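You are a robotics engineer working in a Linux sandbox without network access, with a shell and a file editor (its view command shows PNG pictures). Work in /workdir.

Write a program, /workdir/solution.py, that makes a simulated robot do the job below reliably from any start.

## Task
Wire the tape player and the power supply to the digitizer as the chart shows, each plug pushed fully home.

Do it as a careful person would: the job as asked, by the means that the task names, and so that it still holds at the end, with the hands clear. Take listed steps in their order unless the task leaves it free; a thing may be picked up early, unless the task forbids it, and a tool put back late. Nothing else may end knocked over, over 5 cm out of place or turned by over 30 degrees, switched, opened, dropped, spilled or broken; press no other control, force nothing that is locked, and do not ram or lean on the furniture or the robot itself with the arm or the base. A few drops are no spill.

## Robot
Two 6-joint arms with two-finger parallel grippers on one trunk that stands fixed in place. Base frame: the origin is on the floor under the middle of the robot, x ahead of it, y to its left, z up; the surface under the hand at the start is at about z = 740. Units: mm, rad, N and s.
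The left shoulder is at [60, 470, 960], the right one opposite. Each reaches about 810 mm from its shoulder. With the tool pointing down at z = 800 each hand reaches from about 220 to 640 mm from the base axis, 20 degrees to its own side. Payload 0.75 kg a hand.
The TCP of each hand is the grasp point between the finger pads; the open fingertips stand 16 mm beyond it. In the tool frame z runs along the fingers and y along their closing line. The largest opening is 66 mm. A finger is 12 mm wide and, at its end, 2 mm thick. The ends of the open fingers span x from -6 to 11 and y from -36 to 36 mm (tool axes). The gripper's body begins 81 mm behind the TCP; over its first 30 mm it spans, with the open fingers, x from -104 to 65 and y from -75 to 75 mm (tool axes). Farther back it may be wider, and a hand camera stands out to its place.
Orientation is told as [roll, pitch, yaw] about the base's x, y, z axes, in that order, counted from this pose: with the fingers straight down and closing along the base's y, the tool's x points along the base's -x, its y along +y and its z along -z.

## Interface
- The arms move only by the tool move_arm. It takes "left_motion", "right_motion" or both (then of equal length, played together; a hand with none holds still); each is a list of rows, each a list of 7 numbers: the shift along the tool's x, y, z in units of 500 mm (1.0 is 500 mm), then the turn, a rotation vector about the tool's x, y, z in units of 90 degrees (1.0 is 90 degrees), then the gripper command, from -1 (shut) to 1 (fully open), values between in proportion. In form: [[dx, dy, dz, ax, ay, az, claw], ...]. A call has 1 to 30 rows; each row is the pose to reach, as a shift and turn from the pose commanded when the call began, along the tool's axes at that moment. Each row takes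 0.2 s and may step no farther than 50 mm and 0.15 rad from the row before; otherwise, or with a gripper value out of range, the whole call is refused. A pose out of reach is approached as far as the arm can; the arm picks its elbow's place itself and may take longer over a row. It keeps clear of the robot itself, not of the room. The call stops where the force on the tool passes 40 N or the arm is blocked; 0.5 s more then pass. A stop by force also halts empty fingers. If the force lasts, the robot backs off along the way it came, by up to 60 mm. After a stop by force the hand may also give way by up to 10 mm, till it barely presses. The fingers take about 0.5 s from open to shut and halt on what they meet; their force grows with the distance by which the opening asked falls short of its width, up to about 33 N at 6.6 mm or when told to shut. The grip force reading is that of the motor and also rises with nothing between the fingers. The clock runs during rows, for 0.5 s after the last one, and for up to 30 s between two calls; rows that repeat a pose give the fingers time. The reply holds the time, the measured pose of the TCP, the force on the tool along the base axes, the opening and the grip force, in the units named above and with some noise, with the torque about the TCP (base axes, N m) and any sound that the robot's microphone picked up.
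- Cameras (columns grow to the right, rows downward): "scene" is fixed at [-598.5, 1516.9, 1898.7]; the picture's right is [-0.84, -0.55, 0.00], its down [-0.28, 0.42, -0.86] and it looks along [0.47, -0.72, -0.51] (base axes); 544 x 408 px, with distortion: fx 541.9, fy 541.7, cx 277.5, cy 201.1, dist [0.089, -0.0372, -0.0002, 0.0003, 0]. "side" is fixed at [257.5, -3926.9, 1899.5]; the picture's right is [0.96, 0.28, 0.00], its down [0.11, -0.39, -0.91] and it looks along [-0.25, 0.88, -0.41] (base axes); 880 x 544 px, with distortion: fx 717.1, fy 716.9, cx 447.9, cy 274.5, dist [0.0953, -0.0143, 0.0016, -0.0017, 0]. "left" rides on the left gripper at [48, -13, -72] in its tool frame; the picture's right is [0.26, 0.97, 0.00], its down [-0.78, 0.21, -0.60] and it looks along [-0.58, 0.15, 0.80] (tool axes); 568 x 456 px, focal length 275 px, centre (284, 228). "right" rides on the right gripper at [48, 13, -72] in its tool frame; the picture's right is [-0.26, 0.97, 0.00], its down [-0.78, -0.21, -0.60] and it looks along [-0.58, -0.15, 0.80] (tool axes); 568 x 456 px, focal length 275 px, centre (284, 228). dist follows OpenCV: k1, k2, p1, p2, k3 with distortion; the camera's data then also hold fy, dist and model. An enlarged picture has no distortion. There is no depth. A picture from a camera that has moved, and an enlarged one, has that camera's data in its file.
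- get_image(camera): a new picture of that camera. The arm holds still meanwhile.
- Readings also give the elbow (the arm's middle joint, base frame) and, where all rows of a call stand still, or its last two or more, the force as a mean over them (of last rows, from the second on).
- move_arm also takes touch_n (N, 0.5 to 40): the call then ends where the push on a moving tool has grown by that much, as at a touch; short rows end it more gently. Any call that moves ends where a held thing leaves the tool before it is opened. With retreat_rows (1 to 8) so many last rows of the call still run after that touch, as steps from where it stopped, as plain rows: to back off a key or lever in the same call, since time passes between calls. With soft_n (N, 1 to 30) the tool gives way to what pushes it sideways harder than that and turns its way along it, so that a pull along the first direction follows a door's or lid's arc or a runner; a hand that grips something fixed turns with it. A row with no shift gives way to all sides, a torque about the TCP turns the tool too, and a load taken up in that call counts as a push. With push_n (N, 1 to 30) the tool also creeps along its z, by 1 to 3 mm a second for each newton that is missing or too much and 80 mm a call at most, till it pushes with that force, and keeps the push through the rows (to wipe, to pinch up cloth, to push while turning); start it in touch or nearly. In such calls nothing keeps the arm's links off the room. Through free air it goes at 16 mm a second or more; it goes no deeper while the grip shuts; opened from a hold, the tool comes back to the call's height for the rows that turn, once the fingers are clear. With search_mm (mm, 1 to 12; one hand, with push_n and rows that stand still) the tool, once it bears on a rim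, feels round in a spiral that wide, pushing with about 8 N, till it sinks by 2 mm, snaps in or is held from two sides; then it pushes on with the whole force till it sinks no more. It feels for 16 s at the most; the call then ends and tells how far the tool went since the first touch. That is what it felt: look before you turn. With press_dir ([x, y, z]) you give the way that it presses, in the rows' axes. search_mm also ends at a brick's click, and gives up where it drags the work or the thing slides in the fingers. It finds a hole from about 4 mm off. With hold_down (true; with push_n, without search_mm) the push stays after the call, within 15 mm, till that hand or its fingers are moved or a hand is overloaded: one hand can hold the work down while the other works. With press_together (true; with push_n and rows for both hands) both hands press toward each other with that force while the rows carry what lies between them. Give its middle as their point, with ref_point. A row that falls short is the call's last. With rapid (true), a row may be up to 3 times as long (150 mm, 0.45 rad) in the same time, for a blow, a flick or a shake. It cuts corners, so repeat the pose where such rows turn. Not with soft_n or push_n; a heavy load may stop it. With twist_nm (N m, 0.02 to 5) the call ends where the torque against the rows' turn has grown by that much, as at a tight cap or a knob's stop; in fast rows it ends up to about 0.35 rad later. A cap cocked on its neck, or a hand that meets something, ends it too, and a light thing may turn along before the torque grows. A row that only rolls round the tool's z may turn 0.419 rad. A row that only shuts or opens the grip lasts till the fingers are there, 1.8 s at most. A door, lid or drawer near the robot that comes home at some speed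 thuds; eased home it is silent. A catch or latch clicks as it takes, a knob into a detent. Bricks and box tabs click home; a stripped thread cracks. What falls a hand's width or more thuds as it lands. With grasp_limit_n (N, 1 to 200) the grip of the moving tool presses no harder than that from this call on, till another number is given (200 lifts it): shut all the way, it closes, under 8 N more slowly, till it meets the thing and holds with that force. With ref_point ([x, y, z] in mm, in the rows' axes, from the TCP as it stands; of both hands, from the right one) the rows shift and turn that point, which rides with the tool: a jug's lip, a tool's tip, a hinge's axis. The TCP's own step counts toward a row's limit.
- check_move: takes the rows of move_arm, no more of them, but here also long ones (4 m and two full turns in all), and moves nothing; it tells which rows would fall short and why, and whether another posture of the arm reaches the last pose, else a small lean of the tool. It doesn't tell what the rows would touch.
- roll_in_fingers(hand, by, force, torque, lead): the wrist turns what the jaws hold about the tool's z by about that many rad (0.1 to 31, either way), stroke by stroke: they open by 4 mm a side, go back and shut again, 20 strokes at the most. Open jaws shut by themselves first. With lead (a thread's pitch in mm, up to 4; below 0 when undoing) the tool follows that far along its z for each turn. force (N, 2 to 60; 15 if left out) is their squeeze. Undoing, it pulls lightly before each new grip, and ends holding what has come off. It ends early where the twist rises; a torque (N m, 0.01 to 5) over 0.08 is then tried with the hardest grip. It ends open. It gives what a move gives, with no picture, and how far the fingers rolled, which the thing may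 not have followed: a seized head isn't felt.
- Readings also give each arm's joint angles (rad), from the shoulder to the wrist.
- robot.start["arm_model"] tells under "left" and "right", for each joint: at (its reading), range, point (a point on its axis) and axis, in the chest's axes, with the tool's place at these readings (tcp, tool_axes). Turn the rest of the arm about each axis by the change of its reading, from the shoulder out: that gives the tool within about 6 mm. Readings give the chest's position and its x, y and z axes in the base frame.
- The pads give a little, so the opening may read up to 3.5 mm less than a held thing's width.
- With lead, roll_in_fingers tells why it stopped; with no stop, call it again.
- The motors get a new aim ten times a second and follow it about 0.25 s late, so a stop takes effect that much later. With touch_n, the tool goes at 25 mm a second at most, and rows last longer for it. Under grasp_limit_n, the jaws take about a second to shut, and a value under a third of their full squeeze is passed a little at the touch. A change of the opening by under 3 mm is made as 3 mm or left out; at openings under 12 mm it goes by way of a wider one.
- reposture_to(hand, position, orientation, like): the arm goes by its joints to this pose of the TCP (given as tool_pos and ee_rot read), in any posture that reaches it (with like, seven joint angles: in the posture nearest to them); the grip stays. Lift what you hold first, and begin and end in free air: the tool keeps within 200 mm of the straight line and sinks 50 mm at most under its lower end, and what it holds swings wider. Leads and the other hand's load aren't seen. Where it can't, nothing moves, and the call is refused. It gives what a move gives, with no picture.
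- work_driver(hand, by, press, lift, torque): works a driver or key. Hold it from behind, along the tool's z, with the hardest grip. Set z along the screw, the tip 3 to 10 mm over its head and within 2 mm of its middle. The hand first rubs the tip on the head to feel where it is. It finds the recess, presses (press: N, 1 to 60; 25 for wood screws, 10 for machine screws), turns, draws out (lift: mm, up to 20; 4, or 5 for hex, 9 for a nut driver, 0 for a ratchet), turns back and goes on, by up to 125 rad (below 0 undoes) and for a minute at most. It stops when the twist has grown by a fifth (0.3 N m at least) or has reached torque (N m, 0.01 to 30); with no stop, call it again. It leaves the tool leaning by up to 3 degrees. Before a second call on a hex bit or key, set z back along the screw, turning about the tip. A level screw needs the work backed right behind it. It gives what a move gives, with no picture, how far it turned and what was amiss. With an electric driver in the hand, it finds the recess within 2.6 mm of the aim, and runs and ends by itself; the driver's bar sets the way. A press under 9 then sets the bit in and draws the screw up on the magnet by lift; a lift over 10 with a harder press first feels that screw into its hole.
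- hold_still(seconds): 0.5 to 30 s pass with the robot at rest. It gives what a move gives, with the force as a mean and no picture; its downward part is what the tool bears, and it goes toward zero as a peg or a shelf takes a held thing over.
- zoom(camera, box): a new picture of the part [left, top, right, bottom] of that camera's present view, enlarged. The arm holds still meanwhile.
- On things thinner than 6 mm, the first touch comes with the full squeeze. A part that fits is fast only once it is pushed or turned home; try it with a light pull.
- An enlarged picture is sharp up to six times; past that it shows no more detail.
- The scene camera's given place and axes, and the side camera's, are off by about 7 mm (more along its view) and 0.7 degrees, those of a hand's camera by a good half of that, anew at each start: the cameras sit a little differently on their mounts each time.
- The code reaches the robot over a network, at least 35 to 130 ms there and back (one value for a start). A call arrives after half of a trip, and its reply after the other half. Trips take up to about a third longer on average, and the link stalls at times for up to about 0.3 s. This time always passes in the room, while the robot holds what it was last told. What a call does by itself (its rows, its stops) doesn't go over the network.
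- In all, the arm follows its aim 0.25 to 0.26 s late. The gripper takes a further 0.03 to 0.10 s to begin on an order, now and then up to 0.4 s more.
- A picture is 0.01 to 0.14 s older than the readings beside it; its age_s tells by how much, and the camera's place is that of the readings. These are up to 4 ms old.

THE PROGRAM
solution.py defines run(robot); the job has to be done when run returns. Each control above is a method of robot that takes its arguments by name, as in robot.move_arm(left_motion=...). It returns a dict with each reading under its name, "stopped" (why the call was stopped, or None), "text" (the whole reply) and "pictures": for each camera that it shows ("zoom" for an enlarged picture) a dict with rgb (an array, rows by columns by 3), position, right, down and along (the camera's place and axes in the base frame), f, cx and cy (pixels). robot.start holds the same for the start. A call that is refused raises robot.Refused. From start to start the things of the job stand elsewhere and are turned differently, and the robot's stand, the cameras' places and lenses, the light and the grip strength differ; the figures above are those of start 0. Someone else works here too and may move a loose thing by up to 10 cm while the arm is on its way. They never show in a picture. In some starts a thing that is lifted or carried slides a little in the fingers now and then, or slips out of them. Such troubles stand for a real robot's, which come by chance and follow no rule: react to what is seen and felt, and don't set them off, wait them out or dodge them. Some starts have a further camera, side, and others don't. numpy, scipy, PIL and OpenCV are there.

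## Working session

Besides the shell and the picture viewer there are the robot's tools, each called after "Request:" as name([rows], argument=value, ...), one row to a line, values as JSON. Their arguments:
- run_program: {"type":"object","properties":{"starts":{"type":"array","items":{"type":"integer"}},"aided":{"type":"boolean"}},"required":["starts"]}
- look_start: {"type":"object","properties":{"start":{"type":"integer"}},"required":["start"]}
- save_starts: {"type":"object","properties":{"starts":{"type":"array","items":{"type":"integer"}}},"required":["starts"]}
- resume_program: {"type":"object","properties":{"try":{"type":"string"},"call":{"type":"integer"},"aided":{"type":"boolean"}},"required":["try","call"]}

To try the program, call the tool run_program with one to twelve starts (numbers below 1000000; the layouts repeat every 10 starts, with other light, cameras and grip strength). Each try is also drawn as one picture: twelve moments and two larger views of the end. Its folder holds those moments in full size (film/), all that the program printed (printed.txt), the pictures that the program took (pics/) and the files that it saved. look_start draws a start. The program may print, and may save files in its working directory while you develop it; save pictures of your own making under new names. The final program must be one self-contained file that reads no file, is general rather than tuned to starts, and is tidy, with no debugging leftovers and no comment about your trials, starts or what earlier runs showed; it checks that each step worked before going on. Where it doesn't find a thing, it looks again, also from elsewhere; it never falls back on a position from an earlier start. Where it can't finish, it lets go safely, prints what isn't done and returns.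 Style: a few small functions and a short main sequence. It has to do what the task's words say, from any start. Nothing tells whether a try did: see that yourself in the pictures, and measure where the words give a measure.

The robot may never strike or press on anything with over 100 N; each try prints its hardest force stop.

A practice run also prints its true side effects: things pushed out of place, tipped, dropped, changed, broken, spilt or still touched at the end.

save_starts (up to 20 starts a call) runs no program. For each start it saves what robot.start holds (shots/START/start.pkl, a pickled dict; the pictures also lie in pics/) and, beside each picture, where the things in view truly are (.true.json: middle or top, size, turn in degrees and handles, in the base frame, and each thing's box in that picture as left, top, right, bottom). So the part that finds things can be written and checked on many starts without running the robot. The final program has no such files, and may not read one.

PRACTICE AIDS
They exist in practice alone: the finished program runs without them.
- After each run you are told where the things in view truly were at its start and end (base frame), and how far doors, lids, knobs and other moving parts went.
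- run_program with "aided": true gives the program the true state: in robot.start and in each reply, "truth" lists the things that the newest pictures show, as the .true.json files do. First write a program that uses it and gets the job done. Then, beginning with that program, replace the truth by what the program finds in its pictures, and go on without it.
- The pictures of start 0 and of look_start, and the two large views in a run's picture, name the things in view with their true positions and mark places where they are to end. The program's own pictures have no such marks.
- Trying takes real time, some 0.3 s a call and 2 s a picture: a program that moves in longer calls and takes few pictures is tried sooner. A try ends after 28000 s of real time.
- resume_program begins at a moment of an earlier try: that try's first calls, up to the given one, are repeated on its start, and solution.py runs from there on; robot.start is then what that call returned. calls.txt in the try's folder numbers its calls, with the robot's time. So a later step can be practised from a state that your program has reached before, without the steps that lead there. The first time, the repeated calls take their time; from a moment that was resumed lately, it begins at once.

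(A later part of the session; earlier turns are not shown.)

```bash
cd /workdir && cat src/h_plan.py src/z_main.py
```

```text
# ---------------------------------------------------------------- choosing the grips

PITCHES = np.array([24, 33, 42, 16, 50]) * DEG
PICK_ROLLS = np.array([0, 10, -10, 20, -20]) * DEG
PICK_SKEWS = np.array([0, 20, -20, 35, -35]) * DEG
PINCH_SKEWS = np.array([0, 25, -25, 45, -45]) * DEG
JACK_ROLLS = np.array([0] + [sign * roll for roll in (10, 20, 30, 38, 44, 49, 54) for sign in (1, -1)]) * DEG
PICK_OPENING, RELEASE_OPENING = 24., 20.
FINGERTIP, HOVER = np.array([0, 0, 16.]), 8.
PULL, HAND_OVER = 10., 12.
SHORTEST_CABLE, LONGEST_TRAIL = 300., 220.

Way = collections.namedtuple("Way", "cost q opening held roll")


def rolled(frame, roll):
    return frame @ pose(turn=(roll, 0, 0))


def hold(pitch, roll=0., spare=1.):
    """A plug's frame in the tool's, when gripped with the fingertips that much over the table."""
    z = 16 * np.cos(pitch) + 8.3 * np.sin(pitch) + (8.5 * np.sin(abs(roll)) + spare - PLUG_RADIUS) / np.cos(roll)
    return inv(hand(GRIPPED + (3.2 / np.cos(pitch) - z * np.tan(pitch), 0, z), 0, pitch))


def cheapest(options):
    """The option whose first item is least, or None if that is infinite."""
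    best = min(options, key=lambda option: option[0], default=(np.inf,))
    return best if best[0] < np.inf else None


def swing(arm, a, b):
    """The cost of the hand's turn about the vertical between two postures; a long turn would loop a lead."""
    turn = 0 if a is None or b is None else abs((b - a)[[0, 5]] @ arm.axes[[0, 5], 2])
    return turn if turn < 210 * DEG else np.inf


def best_way(cell, arm, options, goal=None, gap=2.):
    """The best of these options, each a cost of its own, the plug's frame, its roll, its hold and the opening."""
    ways = []
    for cost, frame, roll, held, opening in options:
        if all(way.cost > cost for way in ways):
            q = arm.solve(rolled(frame, roll) @ inv(held))
            ways.append(Way(cost + cell.strain(arm, q, opening, gap) + swing(arm, q, goal), q, opening, held, roll))
    return cheapest(ways)


def way_to_grip(cell, arm, place, pitch, spare, rolls, skews, goal=None):
    """The best way to grip what lies along the x axis of a frame, at its origin. A skew grip turns it."""
    return best_way(cell, arm, [(6 * (abs(roll) + abs(skew)), place @ pose(turn=UP * skew) @ pose(-GRIPPED), roll,
                                 hold(pitch, roll, spare), PICK_OPENING + 22 * abs(np.tan(skew)))
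                                for skew in skews for roll in rolls], goal)


def way_to_pick(cell, arm, plug, pitch, goal, skews=PICK_SKEWS):
    """The best way to grip a lying plug and go on to a goal posture; the fingertips stay over the cables beside it."""
    spare, rolls = (4., [0]) if plug.crowded else (1., PICK_ROLLS)
    return way_to_grip(cell, arm, plug.frame @ pose(GRIPPED), pitch, spare, rolls, skews, goal)


def way_to_insert(cell, arm, box, colour, held, gap=2.):
    """The best way to bring a held plug home in a jack."""
    options = [(2 * abs(roll), box.jack(colour), roll, held, RELEASE_OPENING) for roll in JACK_ROLLS]
    return best_way(cell, arm, options, gap=gap)


def ways_to_insert(cell, box, colour):
    ways = {(arm, pitch): way_to_insert(cell, arm, box, colour, hold(pitch)) for arm in cell.arms for pitch in PITCHES}
    return {grip: way for grip, way in ways.items() if way}


def way_to_steady(cell, arm, q, box, colour):
    """The other arm's postures over a box and just short of pressing on it, while this one is in posture q."""
    helper, busy, options = cell.other(arm), limbs(arm, q, RELEASE_OPENING), []
    for x, y in itertools.product((25, 55), np.linspace(-1, 1, 5) * (box.width / 2 - 18)):
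        spot = carry(box.frame, np.array([x, y, box.height + HOVER]))
        for turn, pitch, spin in np.array(list(itertools.product((0, -30, 30), (20, 35, 50, 65), (0, -60, 60)))) * DEG:
            down = helper.solve(hand(spot, heading(spot - helper.shoulder) + turn, pitch) @ pose(-FINGERTIP, UP * spin))
            options.append((cell.strain(helper, down, 0, 0) + abs(y - box.jacks[colour]) / 40 + abs(turn) + abs(spin) / 2, down))
    for cost, down in sorted(options, key=lambda option: option[0]):
        if cost > 9:
            return None
        over = cell.above(helper, down, box.height + 80)
        way = np.vstack([np.linspace(down, over, 3), np.linspace(over, rest_posture(helper), 8)])
        fingers, body, _ = limbs(helper, down, 0)
        if (min(cell.player.distance(fingers).min(), cell.gaps(body).min()) > HOVER + 6
                and all(apart(busy, limbs(helper, between, 0)) > 40 for between in way)
                and all(cell.room(helper, between, 0) > 20 for between in way[2:])):
            return over, down


def grips_in_jack(cell, box, colour):
    """For each arm that can do so, the best way to grip a plug that is in a jack."""
    filled, box.filled = box.filled, box.filled - {colour}
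    ways = sorted(ways_to_insert(cell, box, colour).items(), key=lambda item: -item[1].cost - item[0][1])
    box.filled = filled
    return {arm: way for (arm, _), way in ways}


def colours_due(cell):
    """The ways into the jacks whose turn it is, by colour; a plug that would be in another's way waits."""
    jacks = [(box, colour) for box, colour in cell.open_jacks() if box is cell.digitizer] or cell.open_jacks()
    ways = {colour: ways_to_insert(cell, box, colour) for box, colour in jacks}

    def rooms(box, colour):
        others = [ways[other] for other in box.jacks if other != colour and ways.get(other)]
        return np.array([max(cell.room(arm, way.q, way.opening) for (arm, _), way in other.items()) for other in others])

    def hinders(box, colour):
        before = rooms(box, colour)
        box.filled.add(colour)
        after = rooms(box, colour)
        box.filled.remove(colour)
        return (after < np.minimum(before - .5, 6)).any()
    return {colour: ways[colour] for box, colour in jacks if not hinders(box, colour)} or ways


def span(cell, colour):
    """From the jack that a lead goes to next to its other one."""
    box = cell.next_box(colour)
    other = next(other for other in cell.boxes if colour in other.jacks and other is not box)
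    return (other.jack(colour) - box.jack(colour))[:3, 3]


def is_far_end(cell, plug):
    """Whether the lead would cross itself with this plug in the jack that it goes to next."""
    return any((plug.middle() - end.middle()) @ span(cell, plug.colour) > 0 for end in cell.loose(plug.colour))


def jobs(cell, plug, ways, skews=PICK_SKEWS):
    """Each way to grip a plug: cost, arm, pitch, and the posture at the jack if it can go there by one of these ways."""
    for arm, pitch in itertools.product(cell.arms, PITCHES):
        options, way = [(HAND_OVER, None)], ways.get((arm, pitch))
        options += [(way.cost - cheapest(ways.values()).cost, way.q)] if way else []
        for cost, goal in options:
            pick = way_to_pick(cell, arm, plug, pitch, goal, skews)
            if not pick:
                break
            yield cost + .6 * pick.cost + 3 * abs(pitch - PITCHES[0]) + 2 * plug.crowded, arm, pitch, goal


def effort(cell, colour, place, yaw, ways):
    """What it would cost to take a plug that lay like this to its jack."""
    plug = Plug(colour, level(place, yaw) @ pose(-MIDDLE))
    return min((cost for cost, *_ in jobs(cell, plug, ways, [0])), default=np.inf)


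def awkwardness(cell, colour, points):
    """How badly these places suit a loose plug: it should lie free, well on the table and near its jack."""
    front = carry(cell.next_box(colour).jack(colour), np.array([-150, 0, 0]))
    out = np.min([box.distance(points) for box in cell.boxes], axis=0)
    return (3 * nearness(points, cell.places, 30) @ cell.clutter - 3 * nearness(points, front, 250)[:, 0]
            + 5 * (1 - ramp(cell.gaps(points + 40 * UP), 30, 100)) + 20 * ramp(out, 170, 220))


def on_leash(cell, colour, points, start, spare):
    """Which points a part of a lead, with that much cable beyond it, can go to with no pull on a seated plug."""
    free = np.ones(len(points), bool)
    for box in (box for box in cell.boxes if colour in box.filled):
        spans = np.linalg.norm(np.vstack([points, start]) - carry(box.jack(colour), np.array([-60, 0, -30])), axis=1)
        free = spans[:-1] < max(spans[-1] - 10, SHORTEST_CABLE - 60 - spare)
    return free


def open_points(cell):
    points = cell.places * (1, 1, 0) + (cell.table + PLUG_RADIUS) * UP
    return points[(cell.gaps(points + 40 * UP) > 50) & (np.min([box.distance(points) for box in cell.boxes], axis=0) < 230)]


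def ways_to_lay(cell, arm, colour, held, takers):
    """Place, heading and posture of ways to lay the held plug down for one of these arms, the best first."""
    now, points = arm.tool() @ held, open_points(cell)
    points = points[on_leash(cell, colour, points, now[:3, 3], 0)]
    reaches = cdist(points, [taker.shoulder for taker in takers or cell.arms]).min(axis=1)
    costs = awkwardness(cell, colour, points) + np.linalg.norm(points - now[:3, 3], axis=1) / 400
    costs += 8 * ramp(reaches, 580, 740)
    for place, turn in itertools.product(points[np.argsort(costs)[:240:3]], (0, 45, -45, 90, -90, 135, -135)):
        yaw = heading(now[:3, 0]) + turn * DEG
        q = arm.solve(level(place + 2 * UP, yaw) @ pose(-MIDDLE) @ inv(held))
        if cell.strain(arm, q, PICK_OPENING) < 2 and swing(arm, q, arm.joints()) < np.pi:
            yield place, yaw, q


def way_to_lay(cell, arm, colour, held):
    """The place and posture to lay the held plug down so that it is easy to take to its jack."""
    ways, options = ways_to_insert(cell, cell.next_box(colour), colour), []
    for place, yaw, q in itertools.islice(ways_to_lay(cell, arm, colour, held, {taker for taker, _ in ways}), 120):
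        options.append((min(effort(cell, colour, place, yaw, ways), 99) + len(options) / 30, place, q))
        if cheapest(options)[0] < 4 + len(options) / 10:
            break
    if not options:
        raise Trouble(f"there is no place for the {colour} plug")
    return cheapest(options)[1:]


def shifts_to_pull(cell, end, start):
    """Cost and shift of the best pulls from a point of a lead that draw its end into the open."""
    trail, goals = np.linalg.norm(start - end.middle()), open_points(cell)
    spans = np.linalg.norm(goals - end.middle(), axis=1)
    goals = goals[on_leash(cell, end.colour, goals, start, trail) & (spans > trail + 50) & (spans < trail + 170)]
    ways = unit(goals - end.middle())
    costs = awkwardness(cell, end.colour, goals - trail * ways) + np.linalg.norm(goals - start, axis=1) / 100
    costs += 3 * np.maximum(ways @ end.frame[:3, 0] + .3, 0)
    return [(costs[k], goals[k] - start) for k in np.argsort(costs)[:30:3]]


def ways_to_pull(cell, end, frames):
    """Cost, arm, grip, shift and frame of pulls on those of these parts of a lead that lie nearest to its end."""
    for frame in sorted(frames, key=lambda frame: np.linalg.norm(frame[:3, 3] - end.middle())):
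        start = frame[:3, 3]
        if np.linalg.norm(start - end.middle()) > LONGEST_TRAIL:
            return
        extra = np.linalg.norm(start - end.middle()) / 40 + 4 * nearness(start, cell.tried_pulls, 15).sum()
        for arm in cell.arms:
            grips = [way_to_grip(cell, arm, frame @ pose(turn=UP * turn), pitch, -.5, [0], PINCH_SKEWS)
                     for turn in (0, np.pi) for pitch in np.array([10, 25, 40]) * DEG]
            grip = cheapest(filter(None, grips))
            for cost, shift in shifts_to_pull(cell, end, start) if grip else ():
                way = [arm.solve(pose(shift * part + 15 * UP) @ arm.tool_at(grip.q), grip.q) for part in (.3, .6, 1)]
                if all(cell.strain(arm, q, PICK_OPENING) < 6 for q in way):
                    yield cost + extra + grip.cost / 2, arm, grip, shift, frame
                    break


# ---------------------------------------------------------------- the job

MOST_STEPS, MOST_TROUBLES = 80, 25


def seek_end(cell, colour):
    """Look everywhere for a missing plug; if it stays hidden, draw it out by its cable."""
    for box in cell.open_boxes(colour):
        if gap_at(cell, box, colour) is not None:
            box.filled.add(colour)
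            return cell.doubts.append((box, colour))
    wonder_about_all(cell)
    survey(cell)
    known = [plug.middle() for plug in cell.loose(colour)]
    known += [box.jack(colour)[:3, 3] for box in cell.boxes if colour in box.filled]
    points = np.array([frame[:3, 3] for frame in cell.cables[colour]]).reshape(-1, 3)
    if len(known) < 2 and len(points):
        start = known[0] if known else points.mean(axis=0)
        spans = np.linalg.norm(points - start, axis=1)
        likely = (nearness(points, points, 30).sum(axis=1) > 2.2) & (spans < SHORTEST_CABLE + 120)
        last = points[np.argmax(spans * likely - 150 * nearness(points, cell.tried_pulls, 60).sum(axis=1))]
        pull_clear(cell, Plug(colour, level(last, heading(last - start)) @ pose((64, 0, 0))))


def steps_for(cell, colour, ways):
    """Cost, function and arguments of what can be done for a lead. It had better wait if it would bury a plug."""
    front = carry(cell.next_box(colour).jack(colour), np.array([-90, 0, 0]))
    others = [plug.middle() for plug in cell.plugs if plug.colour != colour]
    buried = nearness(others, np.linspace(front, front + span(cell, colour), 8), 80).max(axis=1).sum()
    missing = len(cell.loose(colour)) < len(cell.open_boxes(colour))
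    delay = np.linalg.norm(span(cell, colour)) / 35 + buried * (2 if cell.next_box(colour) is cell.digitizer else 12)
    for plug in cell.loose(colour):
        own, rank = list(jobs(cell, plug, ways)), delay + 6 * missing + 14 * is_far_end(cell, plug)
        grips, pulls = (nearness(plug.middle(), tried, 15).sum() for tried in (cell.tried_grips, cell.tried_pulls))
        for cost, *job in own:
            yield rank + cost + 5 * grips + 12 * plug.covered, wire, (plug, *job)
        yield rank + PULL + 4 * pulls + 8 * bool(own) * (not plug.covered), pull_clear, (plug,)
    if missing:
        yield delay + 22, seek_end, (colour,)


def next_step(cell):
    """Do the easiest thing that gets a loose plug nearer to home."""
    survey(cell)
    cost, step, arguments = cheapest(step for due in colours_due(cell).items() for step in steps_for(cell, *due))
    note("STEP", step.__name__, cost)
    step(cell, *arguments)


def recover(cell, trouble):
    """Open the hands, and find a box that has gone astray."""
    for arm in cell.arms:
        if arm.opening < OPENING:
            with contextlib.suppress(Trouble):
                let_go(arm)
    if isinstance(trouble, Lost):
        with contextlib.suppress(Trouble):
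            locate(cell, trouble.box)


def advance(cell):
    """Take the next step. After the last one, and after a plug was heard to pop out, all seats are in doubt."""
    if cell.doubts:
        return check_seat(cell, *cell.doubts[0])
    try:
        next_step(cell)
    finally:
        if not cell.open_jacks() or any("pop" in arm.heard for arm in cell.arms):
            cell.doubts += [jack for jack in cell.filled_jacks() if jack not in cell.doubts]
        for arm in cell.arms:
            arm.heard = ""


def wire_all(cell):
    """Work till every plug is seen to be home."""
    troubles = 0
    for _ in range(MOST_STEPS):
        if not cell.open_jacks() and not cell.doubts:
            return
        if max(box.shoved for box in cell.boxes) > MOST_SHOVE:
            raise Trouble("a box slides away before its plug goes home")
        try:
            advance(cell)
        except Trouble as trouble:
            note("TROUBLE", trouble)
            troubles += 1
            recover(cell, trouble)
            if troubles >= MOST_TROUBLES:
                break
    raise Trouble("too many steps went wrong")


def run(robot):
    cell = Cell(robot)
    try:
        for arm in cell.arms:
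            cell.park(arm)
        spot_boxes(cell)
        calibrate_arms(cell)
        cell.supply.frame = cell.digitizer.frame @ pose((0, -240, 0))
        locate(cell, cell.supply)
        wonder_about_all(cell)
        wire_all(cell)
        print("All plugs are home.")
    except Trouble as trouble:
        undone = ", ".join(f"{colour} on the {box.name}" for box, colour in cell.open_jacks() + cell.doubts)
        print(f"Not done: {trouble}. Empty or not seen to be home: {undone}.")
    for arm in cell.arms:
        with contextlib.suppress(Trouble):
            cell.park(arm)
```

```bash
cd /workdir && cat src/f_cell.py src/g_survey.py
```

```text
# ---------------------------------------------------------------- the work place

# Points of the gripper in the tool frame: its rail, the two housings and the wrist; then a finger.
GRIPPER = np.vstack([block((-18, 20), (-75, 75), (-93, -70), 20), block((-104, -55), (-24, 24), (-133, -102), 20),
                     block((38, 65), (-26, 26), (-90, -66), 20), block((-33, 33), (-33, 33), (-200, -93), 40)])
FINGER_RIBS = np.array([[(-2, 2, 16), (8.3, 2, 16), (3, 2, 16)], [(-18, 9, -30), (15, 9, -30), (0, 25, -30)],
                        [(-23, 16, -45), (21, 16, -45), (0, 32, -45)], [(-23, 26, -70), (21, 26, -70), (0, 32, -70)]])
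FINGER_POINTS = np.vstack([np.linspace(a, b, n).reshape(-1, 3) for a, b, n in zip(FINGER_RIBS, FINGER_RIBS[1:], (12, 4, 4))])
LOWER_VIEW = unit(np.array([0., -.4, 1.]))
LOWER_HALVES = [(0, 0, 310, 248), (258, 0, 568, 248)]
TUCKED = (-.35, 1.9, 0, 1.3)
TRAVEL_HEIGHT, LINK_RADIUS = 140., 45.


def limbs(arm, q, opening):
    """Points on an arm's fingers, on its gripper and along the middle of its links."""
    T, joints, _ = arm.chain(q)
    fingers = np.vstack([(FINGER_POINTS + (0, opening / 2, 0)) * (1, side, 1) for side in (-1, 1)])
    links = np.vstack([np.linspace(joints[1], joints[2], 6)[2:], np.linspace(joints[2], joints[4], 7)[1:]])
    return carry(T, fingers), carry(T, GRIPPER), links


def apart(these, those):
    """The least gap between the limbs of two arms."""
    radii = (0, 0, LINK_RADIUS)
    return min(cdist(a, b).min() - r - s for a, r in zip(these, radii) for b, s in zip(those, radii))


def rest_posture(arm):
    return arm.solve(hand((270, 470 * np.sign(arm.shoulder[1]), 1080), 0))


class Cell:
    """The robot and what it knows of the things before it."""

    def __init__(self, robot):
        self.robot, self.table = robot, TABLE
        self.arms = [Arm(robot, "left"), Arm(robot, "right")]
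        self.boxes = self.player, self.digitizer, self.supply = make_boxes()
        self.plugs, self.cables, self.tried_grips, self.tried_pulls, self.doubts = [], {}, [], [], []
        self.rng = np.random.default_rng(0)
        self.places = block((200, 900), (-660, 660), (TABLE, TABLE), 20)
        self.interest, self.clutter = np.zeros(len(self.places)), np.zeros(len(self.places))

    def loose(self, colour):
        return [plug for plug in self.plugs if plug.colour == colour]

    def open_boxes(self, colour):
        return [box for box in self.boxes if colour in box.jacks and colour not in box.filled]

    def next_box(self, colour):
        """Where a lead goes next: to the digitizer first, for the finished leads will hang over those ends."""
        return min(self.open_boxes(colour), key=lambda box: box is not self.digitizer)

    def open_jacks(self):
        return [(box, colour) for box in self.boxes for colour in box.jacks if colour not in box.filled]

    def filled_jacks(self):
        return [(box, colour) for box in self.boxes for colour in box.jacks if colour in box.filled]

    def gaps(self, points):
        """How far these points are from the boxes, the chart behind them and the robot's plank."""
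        gaps = [np.hypot(*np.maximum(points[:, [0, 2]] - (PLANK_FRONT, PLANK_TOP), 0).T)]
        gaps += [box.distance(points) for box in self.boxes if box.frame is not None]
        if self.digitizer.frame is not None:
            x, y, z = carry(inv(self.digitizer.frame), points).T
            gaps.append(np.max([165 + .25 * z - x, z - 300, y - 220], axis=0))
        return np.min(gaps, axis=0)

    def room(self, arm, q, opening=OPENING):
        """The least gap between the arm and anything that it must not touch."""
        fingers, body, links = limbs(arm, q, opening)
        return min(self.gaps(np.vstack([fingers, body])).min(), self.gaps(links).min() - LINK_RADIUS,
                   body[:, 2].min() - self.table - 4, links[:, 2].min() - self.table - LINK_RADIUS)

    def strain(self, arm, q, opening=OPENING, gap=2.):
        """How awkward a posture is: 0 when it is easy, infinite when it is out of the question."""
        if q is None:
            return np.inf
        inside = min(np.minimum(a - arm.limits[:, 0], arm.limits[:, 1] - a).min() for a in (q, q - arm.offset))
        margins = np.array([q[2] - .5, q[4] - .35, inside - .02, self.room(arm, q, opening) - gap])
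        return np.inf if margins.min() < 0 else 2 * (np.maximum(1 - margins / (.6, .5, .15, 12), 0) ** 2).sum()

    def above(self, arm, q, height):
        """The posture with the tool raised to this height over the table, drawn in if need be."""
        T = arm.tool_at(q)
        rise, inward = max(0, self.table + height - T[2, 3]), unit((arm.shoulder - T[:3, 3]) * (1, 1, 0))
        for share in (0, .2, .4, .8):
            up = arm.solve(pose(rise * (UP + share * inward)) @ T, q)
            if up is not None and up[2] > min(q[2], .7) - .05:
                return up
        return q

    def travel(self, arm, q):
        """Go to these joint angles over the things on the table, drawing the arm in if need be."""
        a, b = (self.above(arm, end, TRAVEL_HEIGHT) for end in (arm.joints(), q))
        rooms = [self.room(arm, between) for between in np.linspace(a, b, 10)]
        way = [a, b, q]
        if min(rooms) < min(15, rooms[0] - 2, rooms[-1] - 2):
            way[1:1] = [np.r_[end[0], TUCKED, end[5]] if arm.opening else self.above(arm, end, 210) for end in (a, b)]
        arm.follow(way, stride=40 if arm.opening else 30)
        if arm.astray or np.abs(arm.joints() - q).max() > .06:
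            note("RESYNC", (arm.joints() - q) * 1000)
            arm.reposture(q)
        if np.abs(arm.joints() - q).max() > .12:
            raise Trouble(f"the {arm.side} arm did not get through")

    def park(self, arm):
        rest, arm.opening = rest_posture(arm), OPENING
        if np.abs(arm.joints() - rest).max() > .1:
            self.travel(arm, rest)
            arm.reposture(rest)

    def other(self, arm):
        return self.arms[arm is self.arms[0]]

    def use(self, arm):
        self.park(self.other(arm))
        return arm

    def face(self, point, distance, yaw, pitch, arms=None):
        """Bring a hand's camera to look at a point, as nearly in this way as is easy; gives the arm."""
        options = []
        for arm, turn, lean in itertools.product(arms or self.arms, (0, -25, 25, -55, 55, -90, 90), (0, 15, 30)):
            T = aimed(arm, point, distance, yaw + turn * DEG, pitch + lean * DEG)
            q = arm.solve(raised(T, max(0, self.table + 115 - T[2, 3])))
            cost = self.strain(arm, q, gap=15) + abs(turn) / 30 + lean / 15
            if cost < np.inf:
                options.append((cost + np.linalg.norm(arm.tool()[:3, 3] - point) / 600, arm, q))
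        if not options:
            raise OutOfReach("no arm can look there")
        _, arm, q = min(options, key=lambda option: option[0])
        arm.opening = OPENING
        self.travel(self.use(arm), q)
        return arm


def aimed(arm, point, distance, yaw, pitch, roll=0.):
    """The tool pose from which the camera has a point in the part of its view below the fingers."""
    T = hand((0, 0, 0), yaw, pitch, roll)
    return pose(point - carry(T @ arm.mount, distance * LOWER_VIEW)) @ T


# ---------------------------------------------------------------- finding the boxes

def spot_boxes(cell):
    """First, rough frames of the tape player and the digitizer."""
    wanted = [cell.player, cell.digitizer]
    for side, pitch, yaw in itertools.product((1, -1), (28, 12), (-20, -50, 10, 40)):
        arm = cell.use(cell.arms[side < 0])
        cell.travel(arm, arm.solve(hand((290, 70 * side, 1030), yaw * DEG, pitch * DEG)))
        for part in LOWER_HALVES + [(142, 60, 426, 288)]:
            for box, fit in spot_by_jacks(arm.look(part), wanted, cell.table).items():
                box.frame = upright(fit.pose(), cell.table)
        if all(box.frame is not None for box in wanted):
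            return
    raise Trouble("the tape player and the digitizer were not both found")


def calibration_poses(cell, arm, count):
    """Poses that look at the jacks in such different postures that they tell most about the arm."""
    rng, options = cell.rng, []
    for box in [cell.player, cell.digitizer] * 150:
        middle = box.jack("white")[:3, 3]
        yaw = heading(box.frame[:3, 0]) + rng.uniform(-70, 70) * DEG
        T = aimed(arm, middle, rng.uniform(200, 330), yaw, rng.uniform(0, 55) * DEG, rng.uniform(-35, 35) * DEG)
        faces = -unit(carry(inv(box.jack("white")), (T @ arm.mount)[:3, 3]))[0] > .55
        q = arm.solve(T) if faces and T[2, 3] > cell.table + 140 else None
        if cell.strain(arm, q, gap=35) < 2.5:
            to_jack = inv(box.jack("white")) @ T
            J = np.hstack([adjoint(to_jack) @ arm.chain(q)[2], adjoint(to_jack @ arm.mount), np.eye(6)[:, [0, 1, 5]]])
            options.append((q, J / spread(.6, .2)[:, None]))
    info, chosen = np.diag(np.r_[ARM_PLAY, 20, 20, .1] ** -2), []
    while options and len(chosen) < count:
        q, J = options.pop(np.argmax([np.linalg.slogdet(info + J.T @ J)[1] for _, J in options]))
        info += J.T @ J
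        chosen.append(q)
    return sorted(chosen, key=lambda q: q[5])


def calibrate_arms(cell):
    """Learn each arm's joint offsets and camera mount from its views of the two larger boxes."""
    wanted, views = [cell.player, cell.digitizer], []
    for arm in cell.arms:
        cell.use(arm)
        for q in calibration_poses(cell, arm, 8):
            cell.travel(arm, q)
            views += [arm.look(), arm.look((142, 0, 426, 228))]
    sightings = [item for view in views for item in spot_by_jacks(view, wanted, cell.table).items()]
    cell.table, misses = calibrate(cell.arms, sightings, cell.table)
    fits = [(box, Fit(view, box.outline, box.frame, spread(3, 1), 4)) for view in views for box in wanted]
    sightings = [(box, fit) for box, fit in fits if fit.count > 50 and fit.quality > .6]
    cell.table, misses = calibrate(cell.arms, sightings, cell.table)
    note("calibration", len(sightings), np.median(misses), misses.max(), cell.table)


def locate(cell, box):
    """Find a box at or near its last frame, from one side after another."""
    last = box.frame
    for aside, turn in ((0, 0), (-90, 20), (90, -20), (-180, -15), (180, 15)):
        box.frame = last @ pose((0, aside, 0))
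        point, yaw = carry(box.frame, np.array([0, 0, JACK_HEIGHT])), heading(last[:3, 0]) + turn * DEG
        if box.find_in(cell.face(point, 280, yaw, 25 * DEG).look_at(point, 1.3)):
            return
    box.frame = last
    raise Trouble(f"the {box.name} was not found")


# ---------------------------------------------------------------- finding the plugs

def nearness(points, others, width):
    """From 1 down to 0 as points and others lie farther apart on the table."""
    offsets = np.reshape(points, (-1, 1, 3)) - np.reshape(others, (1, -1, 3))
    return np.exp(-(offsets[..., :2] ** 2).sum(axis=2) / width ** 2)


def wonder_about(cell, places, width):
    """Mark the table round these places as worth a look."""
    outside = cell.gaps(cell.places + 40 * UP) > 10
    cell.interest = np.maximum(cell.interest, nearness(cell.places, places, width).max(axis=1) * outside)


def wonder_about_all(cell):
    ends = [carry(box.frame, np.array([-130, y, 0])) for box, y in ((cell.player, 200), (cell.supply, 0))]
    wonder_about(cell, np.linspace(*ends, 20), 160)


def forget(cell, plugs):
    for plug in plugs:
        cell.plugs.remove(plug)
        wonder_about(cell, plug.middle(), 90)


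def observe(cell, view):
    """Bring what is known of the loose plugs and the cables up to date with a view."""
    plan = Plan(view, cell.table, cell.boxes)
    cell.interest[plan.sees(cell.places, 22)] *= .1
    seen = plan.sees(cell.places, 8)
    cell.clutter[seen] = plan.at(plan.clutter > .7, cell.places[:, None] + patch(*[range(-9, 10, 3)] * 2))[seen]
    for colour in plan.colours:
        known, wanted = cell.loose(colour), len(cell.open_boxes(colour))
        found = plan.plugs(colour, known)[:wanted]
        if found: note("saw", colour, [(p.middle()[:2].round(), round(heading(p.frame[:3, 0]) / DEG), "crowded" * int(p.crowded) + "covered" * int(p.covered)) for p in found])
        cell.plugs = [plug for plug in cell.plugs if plug not in known
                      or all(np.linalg.norm(plug.middle() - new.middle()) > 30 for new in found)]
        forget(cell, [plug for plug in cell.loose(colour) if plan.sees(plug.middle()[None], 28)[0]])
        forget(cell, cell.loose(colour)[::-1][wanted - len(found):])
        cell.plugs += found
        unseen = [frame for frame in cell.cables.get(colour, []) if not plan.sees(frame[None, :3, 3], 12)[0]]
        cell.cables[colour] = unseen + plan.cables(colour, found)


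def look_over(cell, point):
    yaw = heading(cell.digitizer.frame[:3, 0]) + cell.rng.uniform(-20, 20) * DEG
    with contextlib.suppress(OutOfReach):
        arm = cell.face(point, 270, yaw, -8 * DEG)
        for part in LOWER_HALVES:
            observe(cell, arm.look(part))


def survey(cell):
    """Look at the table where it is most worth it, till every loose plug is known or all has been seen."""
    while len(cell.plugs) < len(cell.open_jacks()):
        worth = nearness(cell.places[::3], cell.places, 80) @ cell.interest ** 2
        if worth.max() < 2:
            return
        point = cell.places[::3][worth.argmax()]
        cell.interest *= 1 - .3 * nearness(cell.places, point, 120)[:, 0]
        look_over(cell, point)


def look_closely(cell, arm, frame):
    """Look at the place of a grip just before taking it."""
    point = carry(frame, MIDDLE)
    observe(cell, cell.face(point, 205, heading(frame[:3, 0]), 8 * DEG, [arm]).look_at(point, 2))


def gap_at(cell, box, colour, arms=None):
    """How far the plug in a jack stands out from home, as seen from above; None if there is none."""
    for turn in (0, 30, -30):
        point = box.jack(colour)[:3, 3]
        view = cell.face(point, 200, heading(box.frame[:3, 0]) + turn * DEG, 12 * DEG, arms).look_at(point, 2)
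        clear = view.clear
        jack = box.fit_jack(view.hide(box.plug_bodies()), colour, box.jack(colour), spread((3, 3, 1), (.3, .3, 1.5)))
        if jack.quality < .7:
            note("gap: box unclear", jack.count, jack.quality, fit=jack)
            locate(cell, box)
            continue
        box.place_by_jack(colour, jack.pose())
        guesses = [jack.pose(), jack.pose() @ pose((-5, 0, 0), (0, -4 * DEG, 0))]
        fits = [Plug(colour, None, pin_shows=False).fit_in(view, guess, spread((2, .4, .4), (1, 2, 2)), clear) for guess in guesses]
        fit = max(fits, key=lambda fit: fit.quality)
        note("gap", box.name, colour, jack.count, jack.quality, fit.count, fit.quality, twist(inv(jack.pose()) @ fit.pose()) / spread(1, 1), fit=fit)
        if fit.quality > .5:
            return -(inv(jack.pose()) @ fit.pose())[0, 3]
    return None
```

```bash
cd /workdir && sed -n '/def push(self/,/^@contextlib/p' tmp/src_034/i_act.py; grep -n "MOST_\|HOLDING" tmp/src_034/i_act.py; cat dev/st2.py dev/show.sh dev/nn.py dev/ed.py; ls; ls tries 2>/dev/null | tail -30
```

```text
    def push(self, shift, forces):
        """Shift the plug along the jack's axes, pushing it in and leaning on it with these forces, a row each."""
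        axes, pin = self.jack[:3, :3], carry(self.held, np.array([3, 0, 0]))
        parts = np.clip(np.arange(len(forces)) / 2 - .5, .001, 1)
        self.arm.send([self.arm.lead(axes @ shift * part, axes @ (push, 0, -lean), pin)
                       for part, (push, lean) in zip(parts, forces)])

    def line_up(self, aim):
        """Bring the tip to just before the hole, with the plug along the jack's axis."""
        for attempt in range(7):
            if self.look():
                depth, *offset = self.tip()
                askew = np.linalg.norm((inv(self.jack) @ self.arm.tool() @ self.held)[1:3, 0]) / DEG
                if -5.5 < depth < -1.3 and np.linalg.norm(np.subtract(offset, aim)) < 1.2 and askew < 1 + attempt / 3:
                    return True
                self.arm.settle(self.tool_for(-3.3, aim), carry(self.held, self.point * [[1], [-2]]), .7, 4)
        return False

    def feed(self, aim=(0, 0)):
        """Steer the tip off the rim and slide the pin in as far as it goes lightly. True if it is in."""
        for firmer in range(5):
            depth, *offset = self.tip()
            if self.inside and depth > max(4.5, self.plug.pin - 7) or np.linalg.norm(offset) > 3:
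                break
            forward, push = (4 - depth, 2) if depth < -RIM else (1.2, 2 + firmer) if depth < RIM else (2.5, 5 + firmer)
            self.push((forward, *np.subtract(aim, offset) * (not self.inside)), [(0, 0)] * 2 + [(push, 0)] * 3)
            if not self.look():
                break
        return self.inside

    def enter(self):
        """Set the pin into the hole; where it stays on the rim, try a little beside."""
        for aim in AIMS:
            if not self.line_up(aim):
                return False
            if self.feed(aim):
                return True
            self.arm.glide(self.tool_for(-6, aim), stride=4)
        return False

    def draw_out(self):
        """Draw a plug that is not home out of the jack, lifting a little. True if it came."""
        for pull in (4, 9):
            self.push((-self.tip()[0] / 2 - 3, 0, 0), [(0, -1)] + [(-pull, -2)] * 3 + [(0, 0)] * 2)
            if self.look() and not self.inside:
                return True
        return False

    def go_home(self, lean):
        """Push in strokes till the plug is heard to snap or seen to be home.

        Leaning on the plug keeps a light box from sliding, but too much of it jams the pin.
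        """
        push, heard = LEANING_PUSH if lean else FIRM_PUSH, len(self.arm.heard)
        for _ in range(5):
            shoved, rising = self.box.shoved, [(2, 0), (4, lean / 2), (7, lean), (4 + push / 2, lean)]
            self.push((2, 0, -.8 * bool(lean)), rising + [(push, lean)] * 2 + [(6, lean / 2), (4, 0), (4, 0)])
            note("push", push, lean, self.tip()[0], self.tip()[1:])
            seen = self.look()
            if "snap" in self.arm.heard[heard:] or seen and self.tip()[0] > self.plug.pin - 1:
                return True
            if not seen or self.box.shoved > MOST_SHOVE or lean and not (self.draw_out() and self.enter()):
                break
            if self.box.shoved > shoved + 3:
                lean = min(lean + 1.5, 3.5)
            else:
                push, lean = min(push + 3, MOST_PUSH), .6 * lean
        return False


@contextlib.contextmanager
117:RIM, ENTERED, HOME_GAP, MOST_SHOVE = 1.3, 3., 2., 40.
118:LEANING_PUSH, FIRM_PUSH, MOST_PUSH, LEAN, HOLDING_FORCE = 17., 20., 27., 2.5, 21.
221:            if not seen or self.box.shoved > MOST_SHOVE or lean and not (self.draw_out() and self.enter()):
226:                push, lean = min(push + 3, MOST_PUSH), .6 * lean
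238:        for shift, force in ((HOVER + 2, 2), (1, HOLDING_FORCE)):
"st2.py RUNPREFIX: per stroke: final force, steps, shove, result"
import sys,re,glob
num=lambda s:[float(x) for x in re.findall(r'-?\d+\.?\d*(?:e-?\d+)?',s)]
for d in sorted(glob.glob(f'runs/{sys.argv[1]}_*')):
    T=open(d+'/notes.txt').read(); out=d[-2:]+':'
    for m in re.finditer(r'\[(\d+)\] (JOB|AGAIN|push|TROUBLE|steady|!!)(.*(?:\n   .*)*)',T):
        k,r=m[2],m[3]
        if k in('JOB','AGAIN'): out+=f" |{m[1]}{k[0]} {r.split()[0][0]}{'t' if 'tape' in r else 's' if 'supply' in r else 'd'}{'L' if 'left' in r else 'R'}"
        elif k=='steady': out+=' H'
        elif k=='push':
            L=r.split('\n'); b=[num(l.split('box')[1])[0] for l in L if 'box' in l]
            out+=f" {'+' if 'True' in L[0] else '-'}F{num(L[0])[0]:.0f}n{len(L)-1}s{b[-1] if b else 0:.0f}"
        else: out+=' !'+r[:28].strip() if k=='TROUBLE' else ''
    print(out)
show () 
{ 
    python3 - "$@" <<'EOF'
import sys,re
T=open(f'/workdir/runs/{sys.argv[1]}/notes.txt').read()
P=re.findall(r'\[\d+\] push.*(?:\n   .*)*',T)
for k in sys.argv[2:]: print(re.sub(r' +',' ',P[int(k)]))
EOF

}
"compact notes: nn.py RUNDIR [from [to]]"
import sys,re
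L=open(sys.argv[1]+'/notes.txt').read().split('\n'); a=int(sys.argv[2]) if len(sys.argv)>2 else 0; b=int(sys.argv[3]) if len(sys.argv)>3 else 1e9
out=[];cur=''
for l in L:
    m=re.match(r'\[(\d+)\] (\S+)(.*)',l)
    if l.startswith('   F'): continue
    if not m: out.append(cur); cur=l[:150]; continue
    i,k,r=int(m[1]),m[2],m[3]
    if not a<=i<=b or k in('saw','STEP'): continue
    num=lambda s:[float(x) for x in re.findall(r'-?\d+\.?\d*(?:e-?\d+)?',s)]
    if k=='tip':
        v=num(r); cur+=f' {v[0]:.1f}'+(f'({v[1]:.0f},{v[2]:.0f})' if max(abs(v[1]),abs(v[2]))>1.3 and v[0]>-6 else '')+(f'<{v[5]:.0f}>' if abs(v[5])>1.6 else '')
    elif k=='push': v=num(r); cur+=f' P{v[0]:.0f}:{v[2]:.1f}'+'+-'['False' in r]
    elif k=='heard': cur+=r.upper()
    elif k=='back': v=num(r); cur+=f' back{v[0]:.0f}@{v[1]:.0f}'
    elif k=='held': v=num(r); cur+=f' h{v[2]:.1f}'
    elif k=='steady': v=num(r); cur+=f' STEADY{r.split()[0][0]}({v[0]:.0f},{v[1]:.0f},{v[2]:.0f};F{v[5]:.0f})'
    elif k=='roll': cur+=f' roll{num(r)[0]:.0f}'
    elif k=='find':
        v=num(r); cur+=' find'+(f'({v[0]:.0f},{v[1]},{v[2]},d={v[3]:.0f},{v[4]:.0f})' if v[1]<.7 or max(abs(v[3]),abs(v[4]))>3 else '')
    elif k=='gap': v=num(r); cur+=f' gap[{r.split()[0][:3]} {re.search("red|white|yellow|black",r)[0][0]}]{-v[4]:.1f}'+(f'q{v[3]}' if v[3]<.7 else '')
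    elif k in('JOB','PULL','calibration','TRIAL'): out.append(cur); cur=f'[{i}] {k} '+re.sub(r'(\d)\.\d*',r'\1',r.replace('746.7','')).strip()
    else: cur+=f' |[{i}] {k}{r[:70]}|'
out.append(cur); print('\n'.join(o for o in out if o))
def sub(f,a,b):
    s=open(f).read(); assert s.count(a)==1,(f,a,s.count(a)); open(f,'w').write(s.replace(a,b))
def cut(f,a,b,new):
    s=open(f).read(); i=s.index(a); j=s.index(b,i) if b else len(s); open(f,'w').write(s[:i]+new+s[j:])
A,B,C,D_,F,G,H,I,Z=['/workdir/src/'+x+'.py' for x in('a_base','b_vision','c_boxes','d_plugs','f_cell','g_survey','h_plan','i_act','z_main')]
__pycache__
dev
pics
runs
shots
solution.py
src
start0
tmp
```

```bash
cd /workdir && python3 dev/st2.py 042; for d in runs/034_*; do echo $d $(grep -o "push [0-9.]* [0-9.]*\|heard .*\|!! .*" $d/notes.txt | sed 's/push //; s/heard //' | cut -c1-12 | tr '\n' '|'); done
```

```text
40: |93J ydL H +F16n15s1 |165J bdR H +F12n10s1 |224J wdR -F15n22s6 |283A wdL H +F14n15s1 |386J rdR H +F14n14s0 |450J ytL +F14n15s0 |496J bsR !the black plug does not lie |513J bsR +F11n11s2 |556J wtL +F14n10s0 |600J rtL +F15n23s2
41: |71J ydR +F11n17s2 |129J bdR H +F11n11s3 |184J wdR -F14n25s6 |250A wdL H -F12n14s1 +F14n15s1 |336J rdR H +F11n12s1 |391J bsR !the black plug does not lie |395J bsR +F13n11s0 |439J ytL +F13n16s-0 |493J rtL +F12n14s-0 |543J wtL +F14n20s1
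42: |117J ydR -F15n21s6 |200J wdL H +F16n13s0 |275J rdR -F13n27s6 |347A rdR H +F15n15s0 |401J bdR H +F13n11s1 |496J ytL -F14n12s0 -F16n16s0 -F20n13s0 |621A ytL -F16n6s0 -F16n15s1 +F16n20s0 |720J wtL -F18n15s1 -F16n11s0 -F16n14s0 |830A wtL -F8n6s0 !the white plug did not go i |891J wtL -F12n13s0 -F12n12s0 !stopped in row 1 (left hand |1027A wtL -F13n8s0 -F6n6s0 -F12n9s0 |1108A wtL -F16n6s0 -F14n11s-0 -F14n10s0 |1183A wtL -F12n5s0 -F14n11s0 -F16n11s0 |1287A wtL -F16n18s0 -F18n13s0
43: |85J bdL H +F9n15s4 |143J ydL !the yellow plug does not li |148J ydL H -F12n12s1 -F12n11s-0 -F10n12s-0 |273A ydL H +F18n15s1 |324J wdL H +F14n15s0 |378J rdL H -F16n15s1 !the red plug did not go int |476J rdR H +F13n17s-0 |542J bsR !the black plug does not lie |546J bsR +F14n12s0 |609J ytL -F12n11s-0 -F16n25s0 -F15n18s0 |748A ytL -F14n8s1 -F14n12s1 -F23n19s1 |847A ytL -F14n10s0 -F15n12s-0 -F7n13s0 |937A ytL -F15n7s0 -F25n19s1 !the yellow plug did not go |1021J ytL +F14n14s-0 |1070J wtL -F15n13s-0 !the left arm can't reach |1146J wtL -F12n17s0 -F15n26s1 -F20n16s1 |1293A wtL +F14n8s1 |1320J rdL |1349J rtL
44: |86J ydL H +F16n20s0 |161J wdR -F15n18s6 |227A wdL H -F15n8s1 -F18n13s-0 -F16n12s0 |322A wdL H +F13n10s0 |359J rdR H +F14n16s0 |463J bdR H +F14n14s1 |532J bsR +F13n11s1 |580J ytL !the yellow plug does not li |587J ytL -F16n16s0 +F17n19s-0 |692J wtL -F15n13s-0 -F15n11s0 +F16n19s-0 |804J rtL -F12n10s0 -F16n13s0 -F16n12s0 |911A rtL -F16n6s0 -F18n17s0 -F18n13s0 |1023A rtL -F9n5s0 -F14n12s0 -F13n12s0 |1111A rtL -F14n6s0 -F18n14s0 -F13n14s0 |1198A rtL +F14n8s0
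45: |119J ydL H -F17n19s1 !the yellow plug did not go |231J ydR -F7n6s7 |270A ydL H -F16n13s1 -F11n12s-0 !the yellow plug did not go |382J ydR -F11n15s6 |433A ydL H -F10n4s0 -F15n18s0 -F15n15s-0 |544A ydL H -F15n11s0 -F7n10s0 -F15n16s0 |653A ydL H -F19n9s0 -F19n18s0 -F20n19s0 |766A ydL H -F16n7s0 -F9n14s0 !the left arm can't reach |880J bdR -F9n14s6 |941A bdL H -F14n13s0 -F12n18s0 |1033J ydR -F10n11s6 |1087A ydL H +F9n10s0 |1132J wdR !the white plug does not lie |1137J rdR
46: |81J ydR +F14n22s1 |156J bdR !the black plug does not lie |160J wdR -F14n15s0 |215A wdR H +F15n28s0 |273J rdR H -F20n25s2 +F17n20s0 |386J bdR H +F14n14s1 |444J bsR +F10n11s3 |490J ytL !the yellow plug does not li |497J ytL !the fingers shut to 2.3 mm |512J ytL +F14n16s0 |558J wtL +F13n15s1 |604J rtL +F11n12s1
47: |94J bdR H +F11n11s0 |153J ydL H +F10n16s0 |217J wdR +F13n22s2 |280J rdR H +F13n14s1 |343J bsR +F14n12s1 |388J ytL !the fingers did not get dow |412J wtL +F14n21s0 |472J ytL +F16n24s0 |535J rtL +F14n13s0
49: |73J ydL H +F14n16s-0 |147J bdR H +F13n12s0 |215J wdR -F19n31s6 |292A wdL H +F9n5s-0 |332J rdR H +F13n16s0 |397J bsR !the black plug does not lie |432J ytL +F12n11s0 |485J wtL +F13n17s1 |547J rtL +F14n13s-1 !the fingers missed the blac !the fingers missed the blac !no arm can look there !the fingers missed the blac
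52: |117J ydR +F16n26s5 |202J wdL H -F14n11s0 -F10n9s0 -F8n9s1 |330A wdL H -F10n4s0 -F12n11s0 -F18n14s-0 |428A wdL H -F17n8s0 -F18n15s-0 -F13n13s0 |534A wdL H -F19n9s1 -F12n9s-1 -F8n10s0 |631A wdL H +F13n7s0 |684J rdR -F16n25s6 |753A rdL H +F13n15s-0 |810J bdR H +F12n11s4 |904J ytL -F14n12s0 -F10n9s0 -F14n13s0 |1007A ytL -F13n6s0 -F20n16s0 -F14n8s0 |1097A ytL -F11n5s0 -F15n15s0 -F10n10s0 |1182A ytL -F12n6s-0 -F10n14s1 !the yellow plug did not go
55: |114J ydL H -F16n16s0 !the left arm can't reach |230J ydR -F11n12s6 |284A ydL H -F5n4s0 -F19n20s0 -F16n14s0 |386A ydL H -F11n9s1 -F10n9s0 -F10n8s0 |482A ydL H -F9n8s0 -F19n16s0 -F13n12s0 |589A ydL H -F24n15s1 -F9n13s0 -F8n10s0 |704A ydL H -F17n11s1 -F16n11s-0 -F12n10s0 |812A ydL H -F8n5s1 !the yellow plug did not go |890J ydR -F12n19s7 |961A ydL H -F6n5s0 !the left arm can't reach |1107J ydR
98: |81J ydR +F14n17s2 |138J bdR !the black plug does not lie |142J wdR +F14n13s0 |200J bdR +F13n17s2 |254J rdR +F13n14s0 |352J bsR +F12n8s0 |402J rdL |444J rtR +F16n16s-0 |508J wtR !the white plug does not lie |510J wtR +F14n13s-0 |713J ytR !the yellow plug does not li !the yellow lead can't be dr |721J ytR !the yellow plug does not li |751J ytR -F4n1s0 |851J bdR !stopped in row 9 (right han |889J bdR !the black plug did not go i |937J bdR +F12n9s0 |987J bsR !the power supply is not whe !the red plug in the tape pl !the red plug in the tape pl !the red plug in the tape pl !the red plug in the tape pl !the red plug in the tape pl !the red plug in the tape pl !the red plug in the tape pl !the red plug in the tape pl
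runs/034_start20 snap|20.0 0|20.0 0|snap|20.0 0|snap|20.0 0|snap|17.0 2.5|20.0 0|snap|23.0 0.0|20.0 0|snap|23.0 0.0|snap|20.0 0|
runs/034_start21 snap|20.0 0|20.0 0|20.0 1.5|20.0 3.0|20.0 3.5|20.0 3.5|snap|20.0 0|20.0 0|17.0 2.5|17.0 2.5|17.0 2.5|20.0 0|snap|20.0 0|snap|20.0 0|snap|17.0 2.5|snap|20.0 0|20.0 0|snap|23.0 0.0|20.0 0|snap|23.0 0.0|
runs/034_start22 20.0 0|23.0 0.0|snap|26.0 0.0|20.0 0|!! move_arm |snap|snap|20.0 0|snap|20.0 0|20.0 0|23.0 0.0|snap|26.0 0.0|20.0 0|snap|23.0 0.0|20.0 0|!! move_arm |snap|snap|17.0 2.5|
runs/034_start23 17.0 2.5|20.0 1.5|23.0 0.9|26.0 0.54|20.0 0|23.0 0.0|snap|26.0 0.0|snap|20.0 0|17.0 2.5|20.0 1.5|23.0 0.9|26.0 0.54|27.0 0.32|20.0 0|23.0 0.0|26.0 0.0|snap|27.0 0.0|17.0 2.5|snap|20.0 0|20.0 0|snap|23.0 0.0|20.0 0|snap|23.0 0.0|17.0 2.5|20.0 1.5|20.0 0|
runs/034_start24 20.0 0|23.0 0.0|26.0 0.0|27.0 0.0|27.0 0.0|20.0 0|snap|23.0 0.0|17.0 2.5|20.0 1.5|23.0 0.9|26.0 0.54|27.0 0.32|17.0 2.5|20.0 1.5|23.0 0.9|snap|26.0 0.54|snap|20.0 0|snap|20.0 0|17.0 2.5|snap|20.0 1.5|20.0 0|snap|23.0 0.0|20.0 0|23.0 0.0|snap|26.0 0.0|20.0 0|!! move_arm |snap|
runs/034_start25 20.0 0|23.0 0.0|snap|26.0 0.0|20.0 0|snap|23.0 0.0|20.0 0|20.0 1.5|23.0 0.9|26.0 0.54|27.0 0.32|20.0 0|23.0 0.0|26.0 0.0|snap|20.0 0|!! move_arm |20.0 0|!! move_arm |20.0 0|snap|23.0 0.0|20.0 0|snap|23.0 0.0|20.0 0|snap|23.0 0.0|!! move_arm |snap|17.0 2.5|20.0 0|snap|23.0 0.0|20.0 0|
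runs/034_start26 snap|20.0 0|20.0 0|snap|23.0 0.0|20.0 0|20.0 1.5|snap|23.0 0.9|20.0 0|snap|23.0 0.0|snap|17.0 2.5|20.0 0|23.0 0.0|26.0 0.0|27.0 0.0|27.0 0.0|20.0 0|snap|23.0 0.0|snap|20.0 0|20.0 0|snap|23.0 0.0|
runs/034_start27 20.0 0|snap|20.0 0|20.0 0|20.0 1.5|snap|20.0 3.0|20.0 0|snap|23.0 0.0|17.0 2.5|20.0 0|snap|23.0 0.0|20.0 0|snap|23.0 0.0|20.0 0|snap|23.0 0.0|
runs/034_start28 snap|17.0 2.5|17.0 2.5|17.0 3.5|17.0 3.5|17.0 3.5|17.0 3.5|17.0 2.5|17.0 2.5|17.0 2.5|17.0 2.5|17.0 2.5|17.0 2.5|17.0 2.5|17.0 2.5|snap|17.0 2.5|snap|17.0 2.5|17.0 2.5|17.0 2.5|17.0 2.5|17.0 2.5|17.0 2.5|17.0 2.5|17.0 2.5|17.0 2.5|!! move_arm |snap|17.0 2.5|20.0 0|snap|23.0 0.0|snap|20.0 0|snap|17.0 2.5|20.0 0|snap|23.0 0.0|
runs/034_start29 20.0 0|snap|23.0 0.0|snap|20.0 0|snap|20.0 0|snap|20.0 0|snap|17.0 2.5|snap|20.0 0|20.0 0|snap|23.0 0.0|snap|20.0 0|
```

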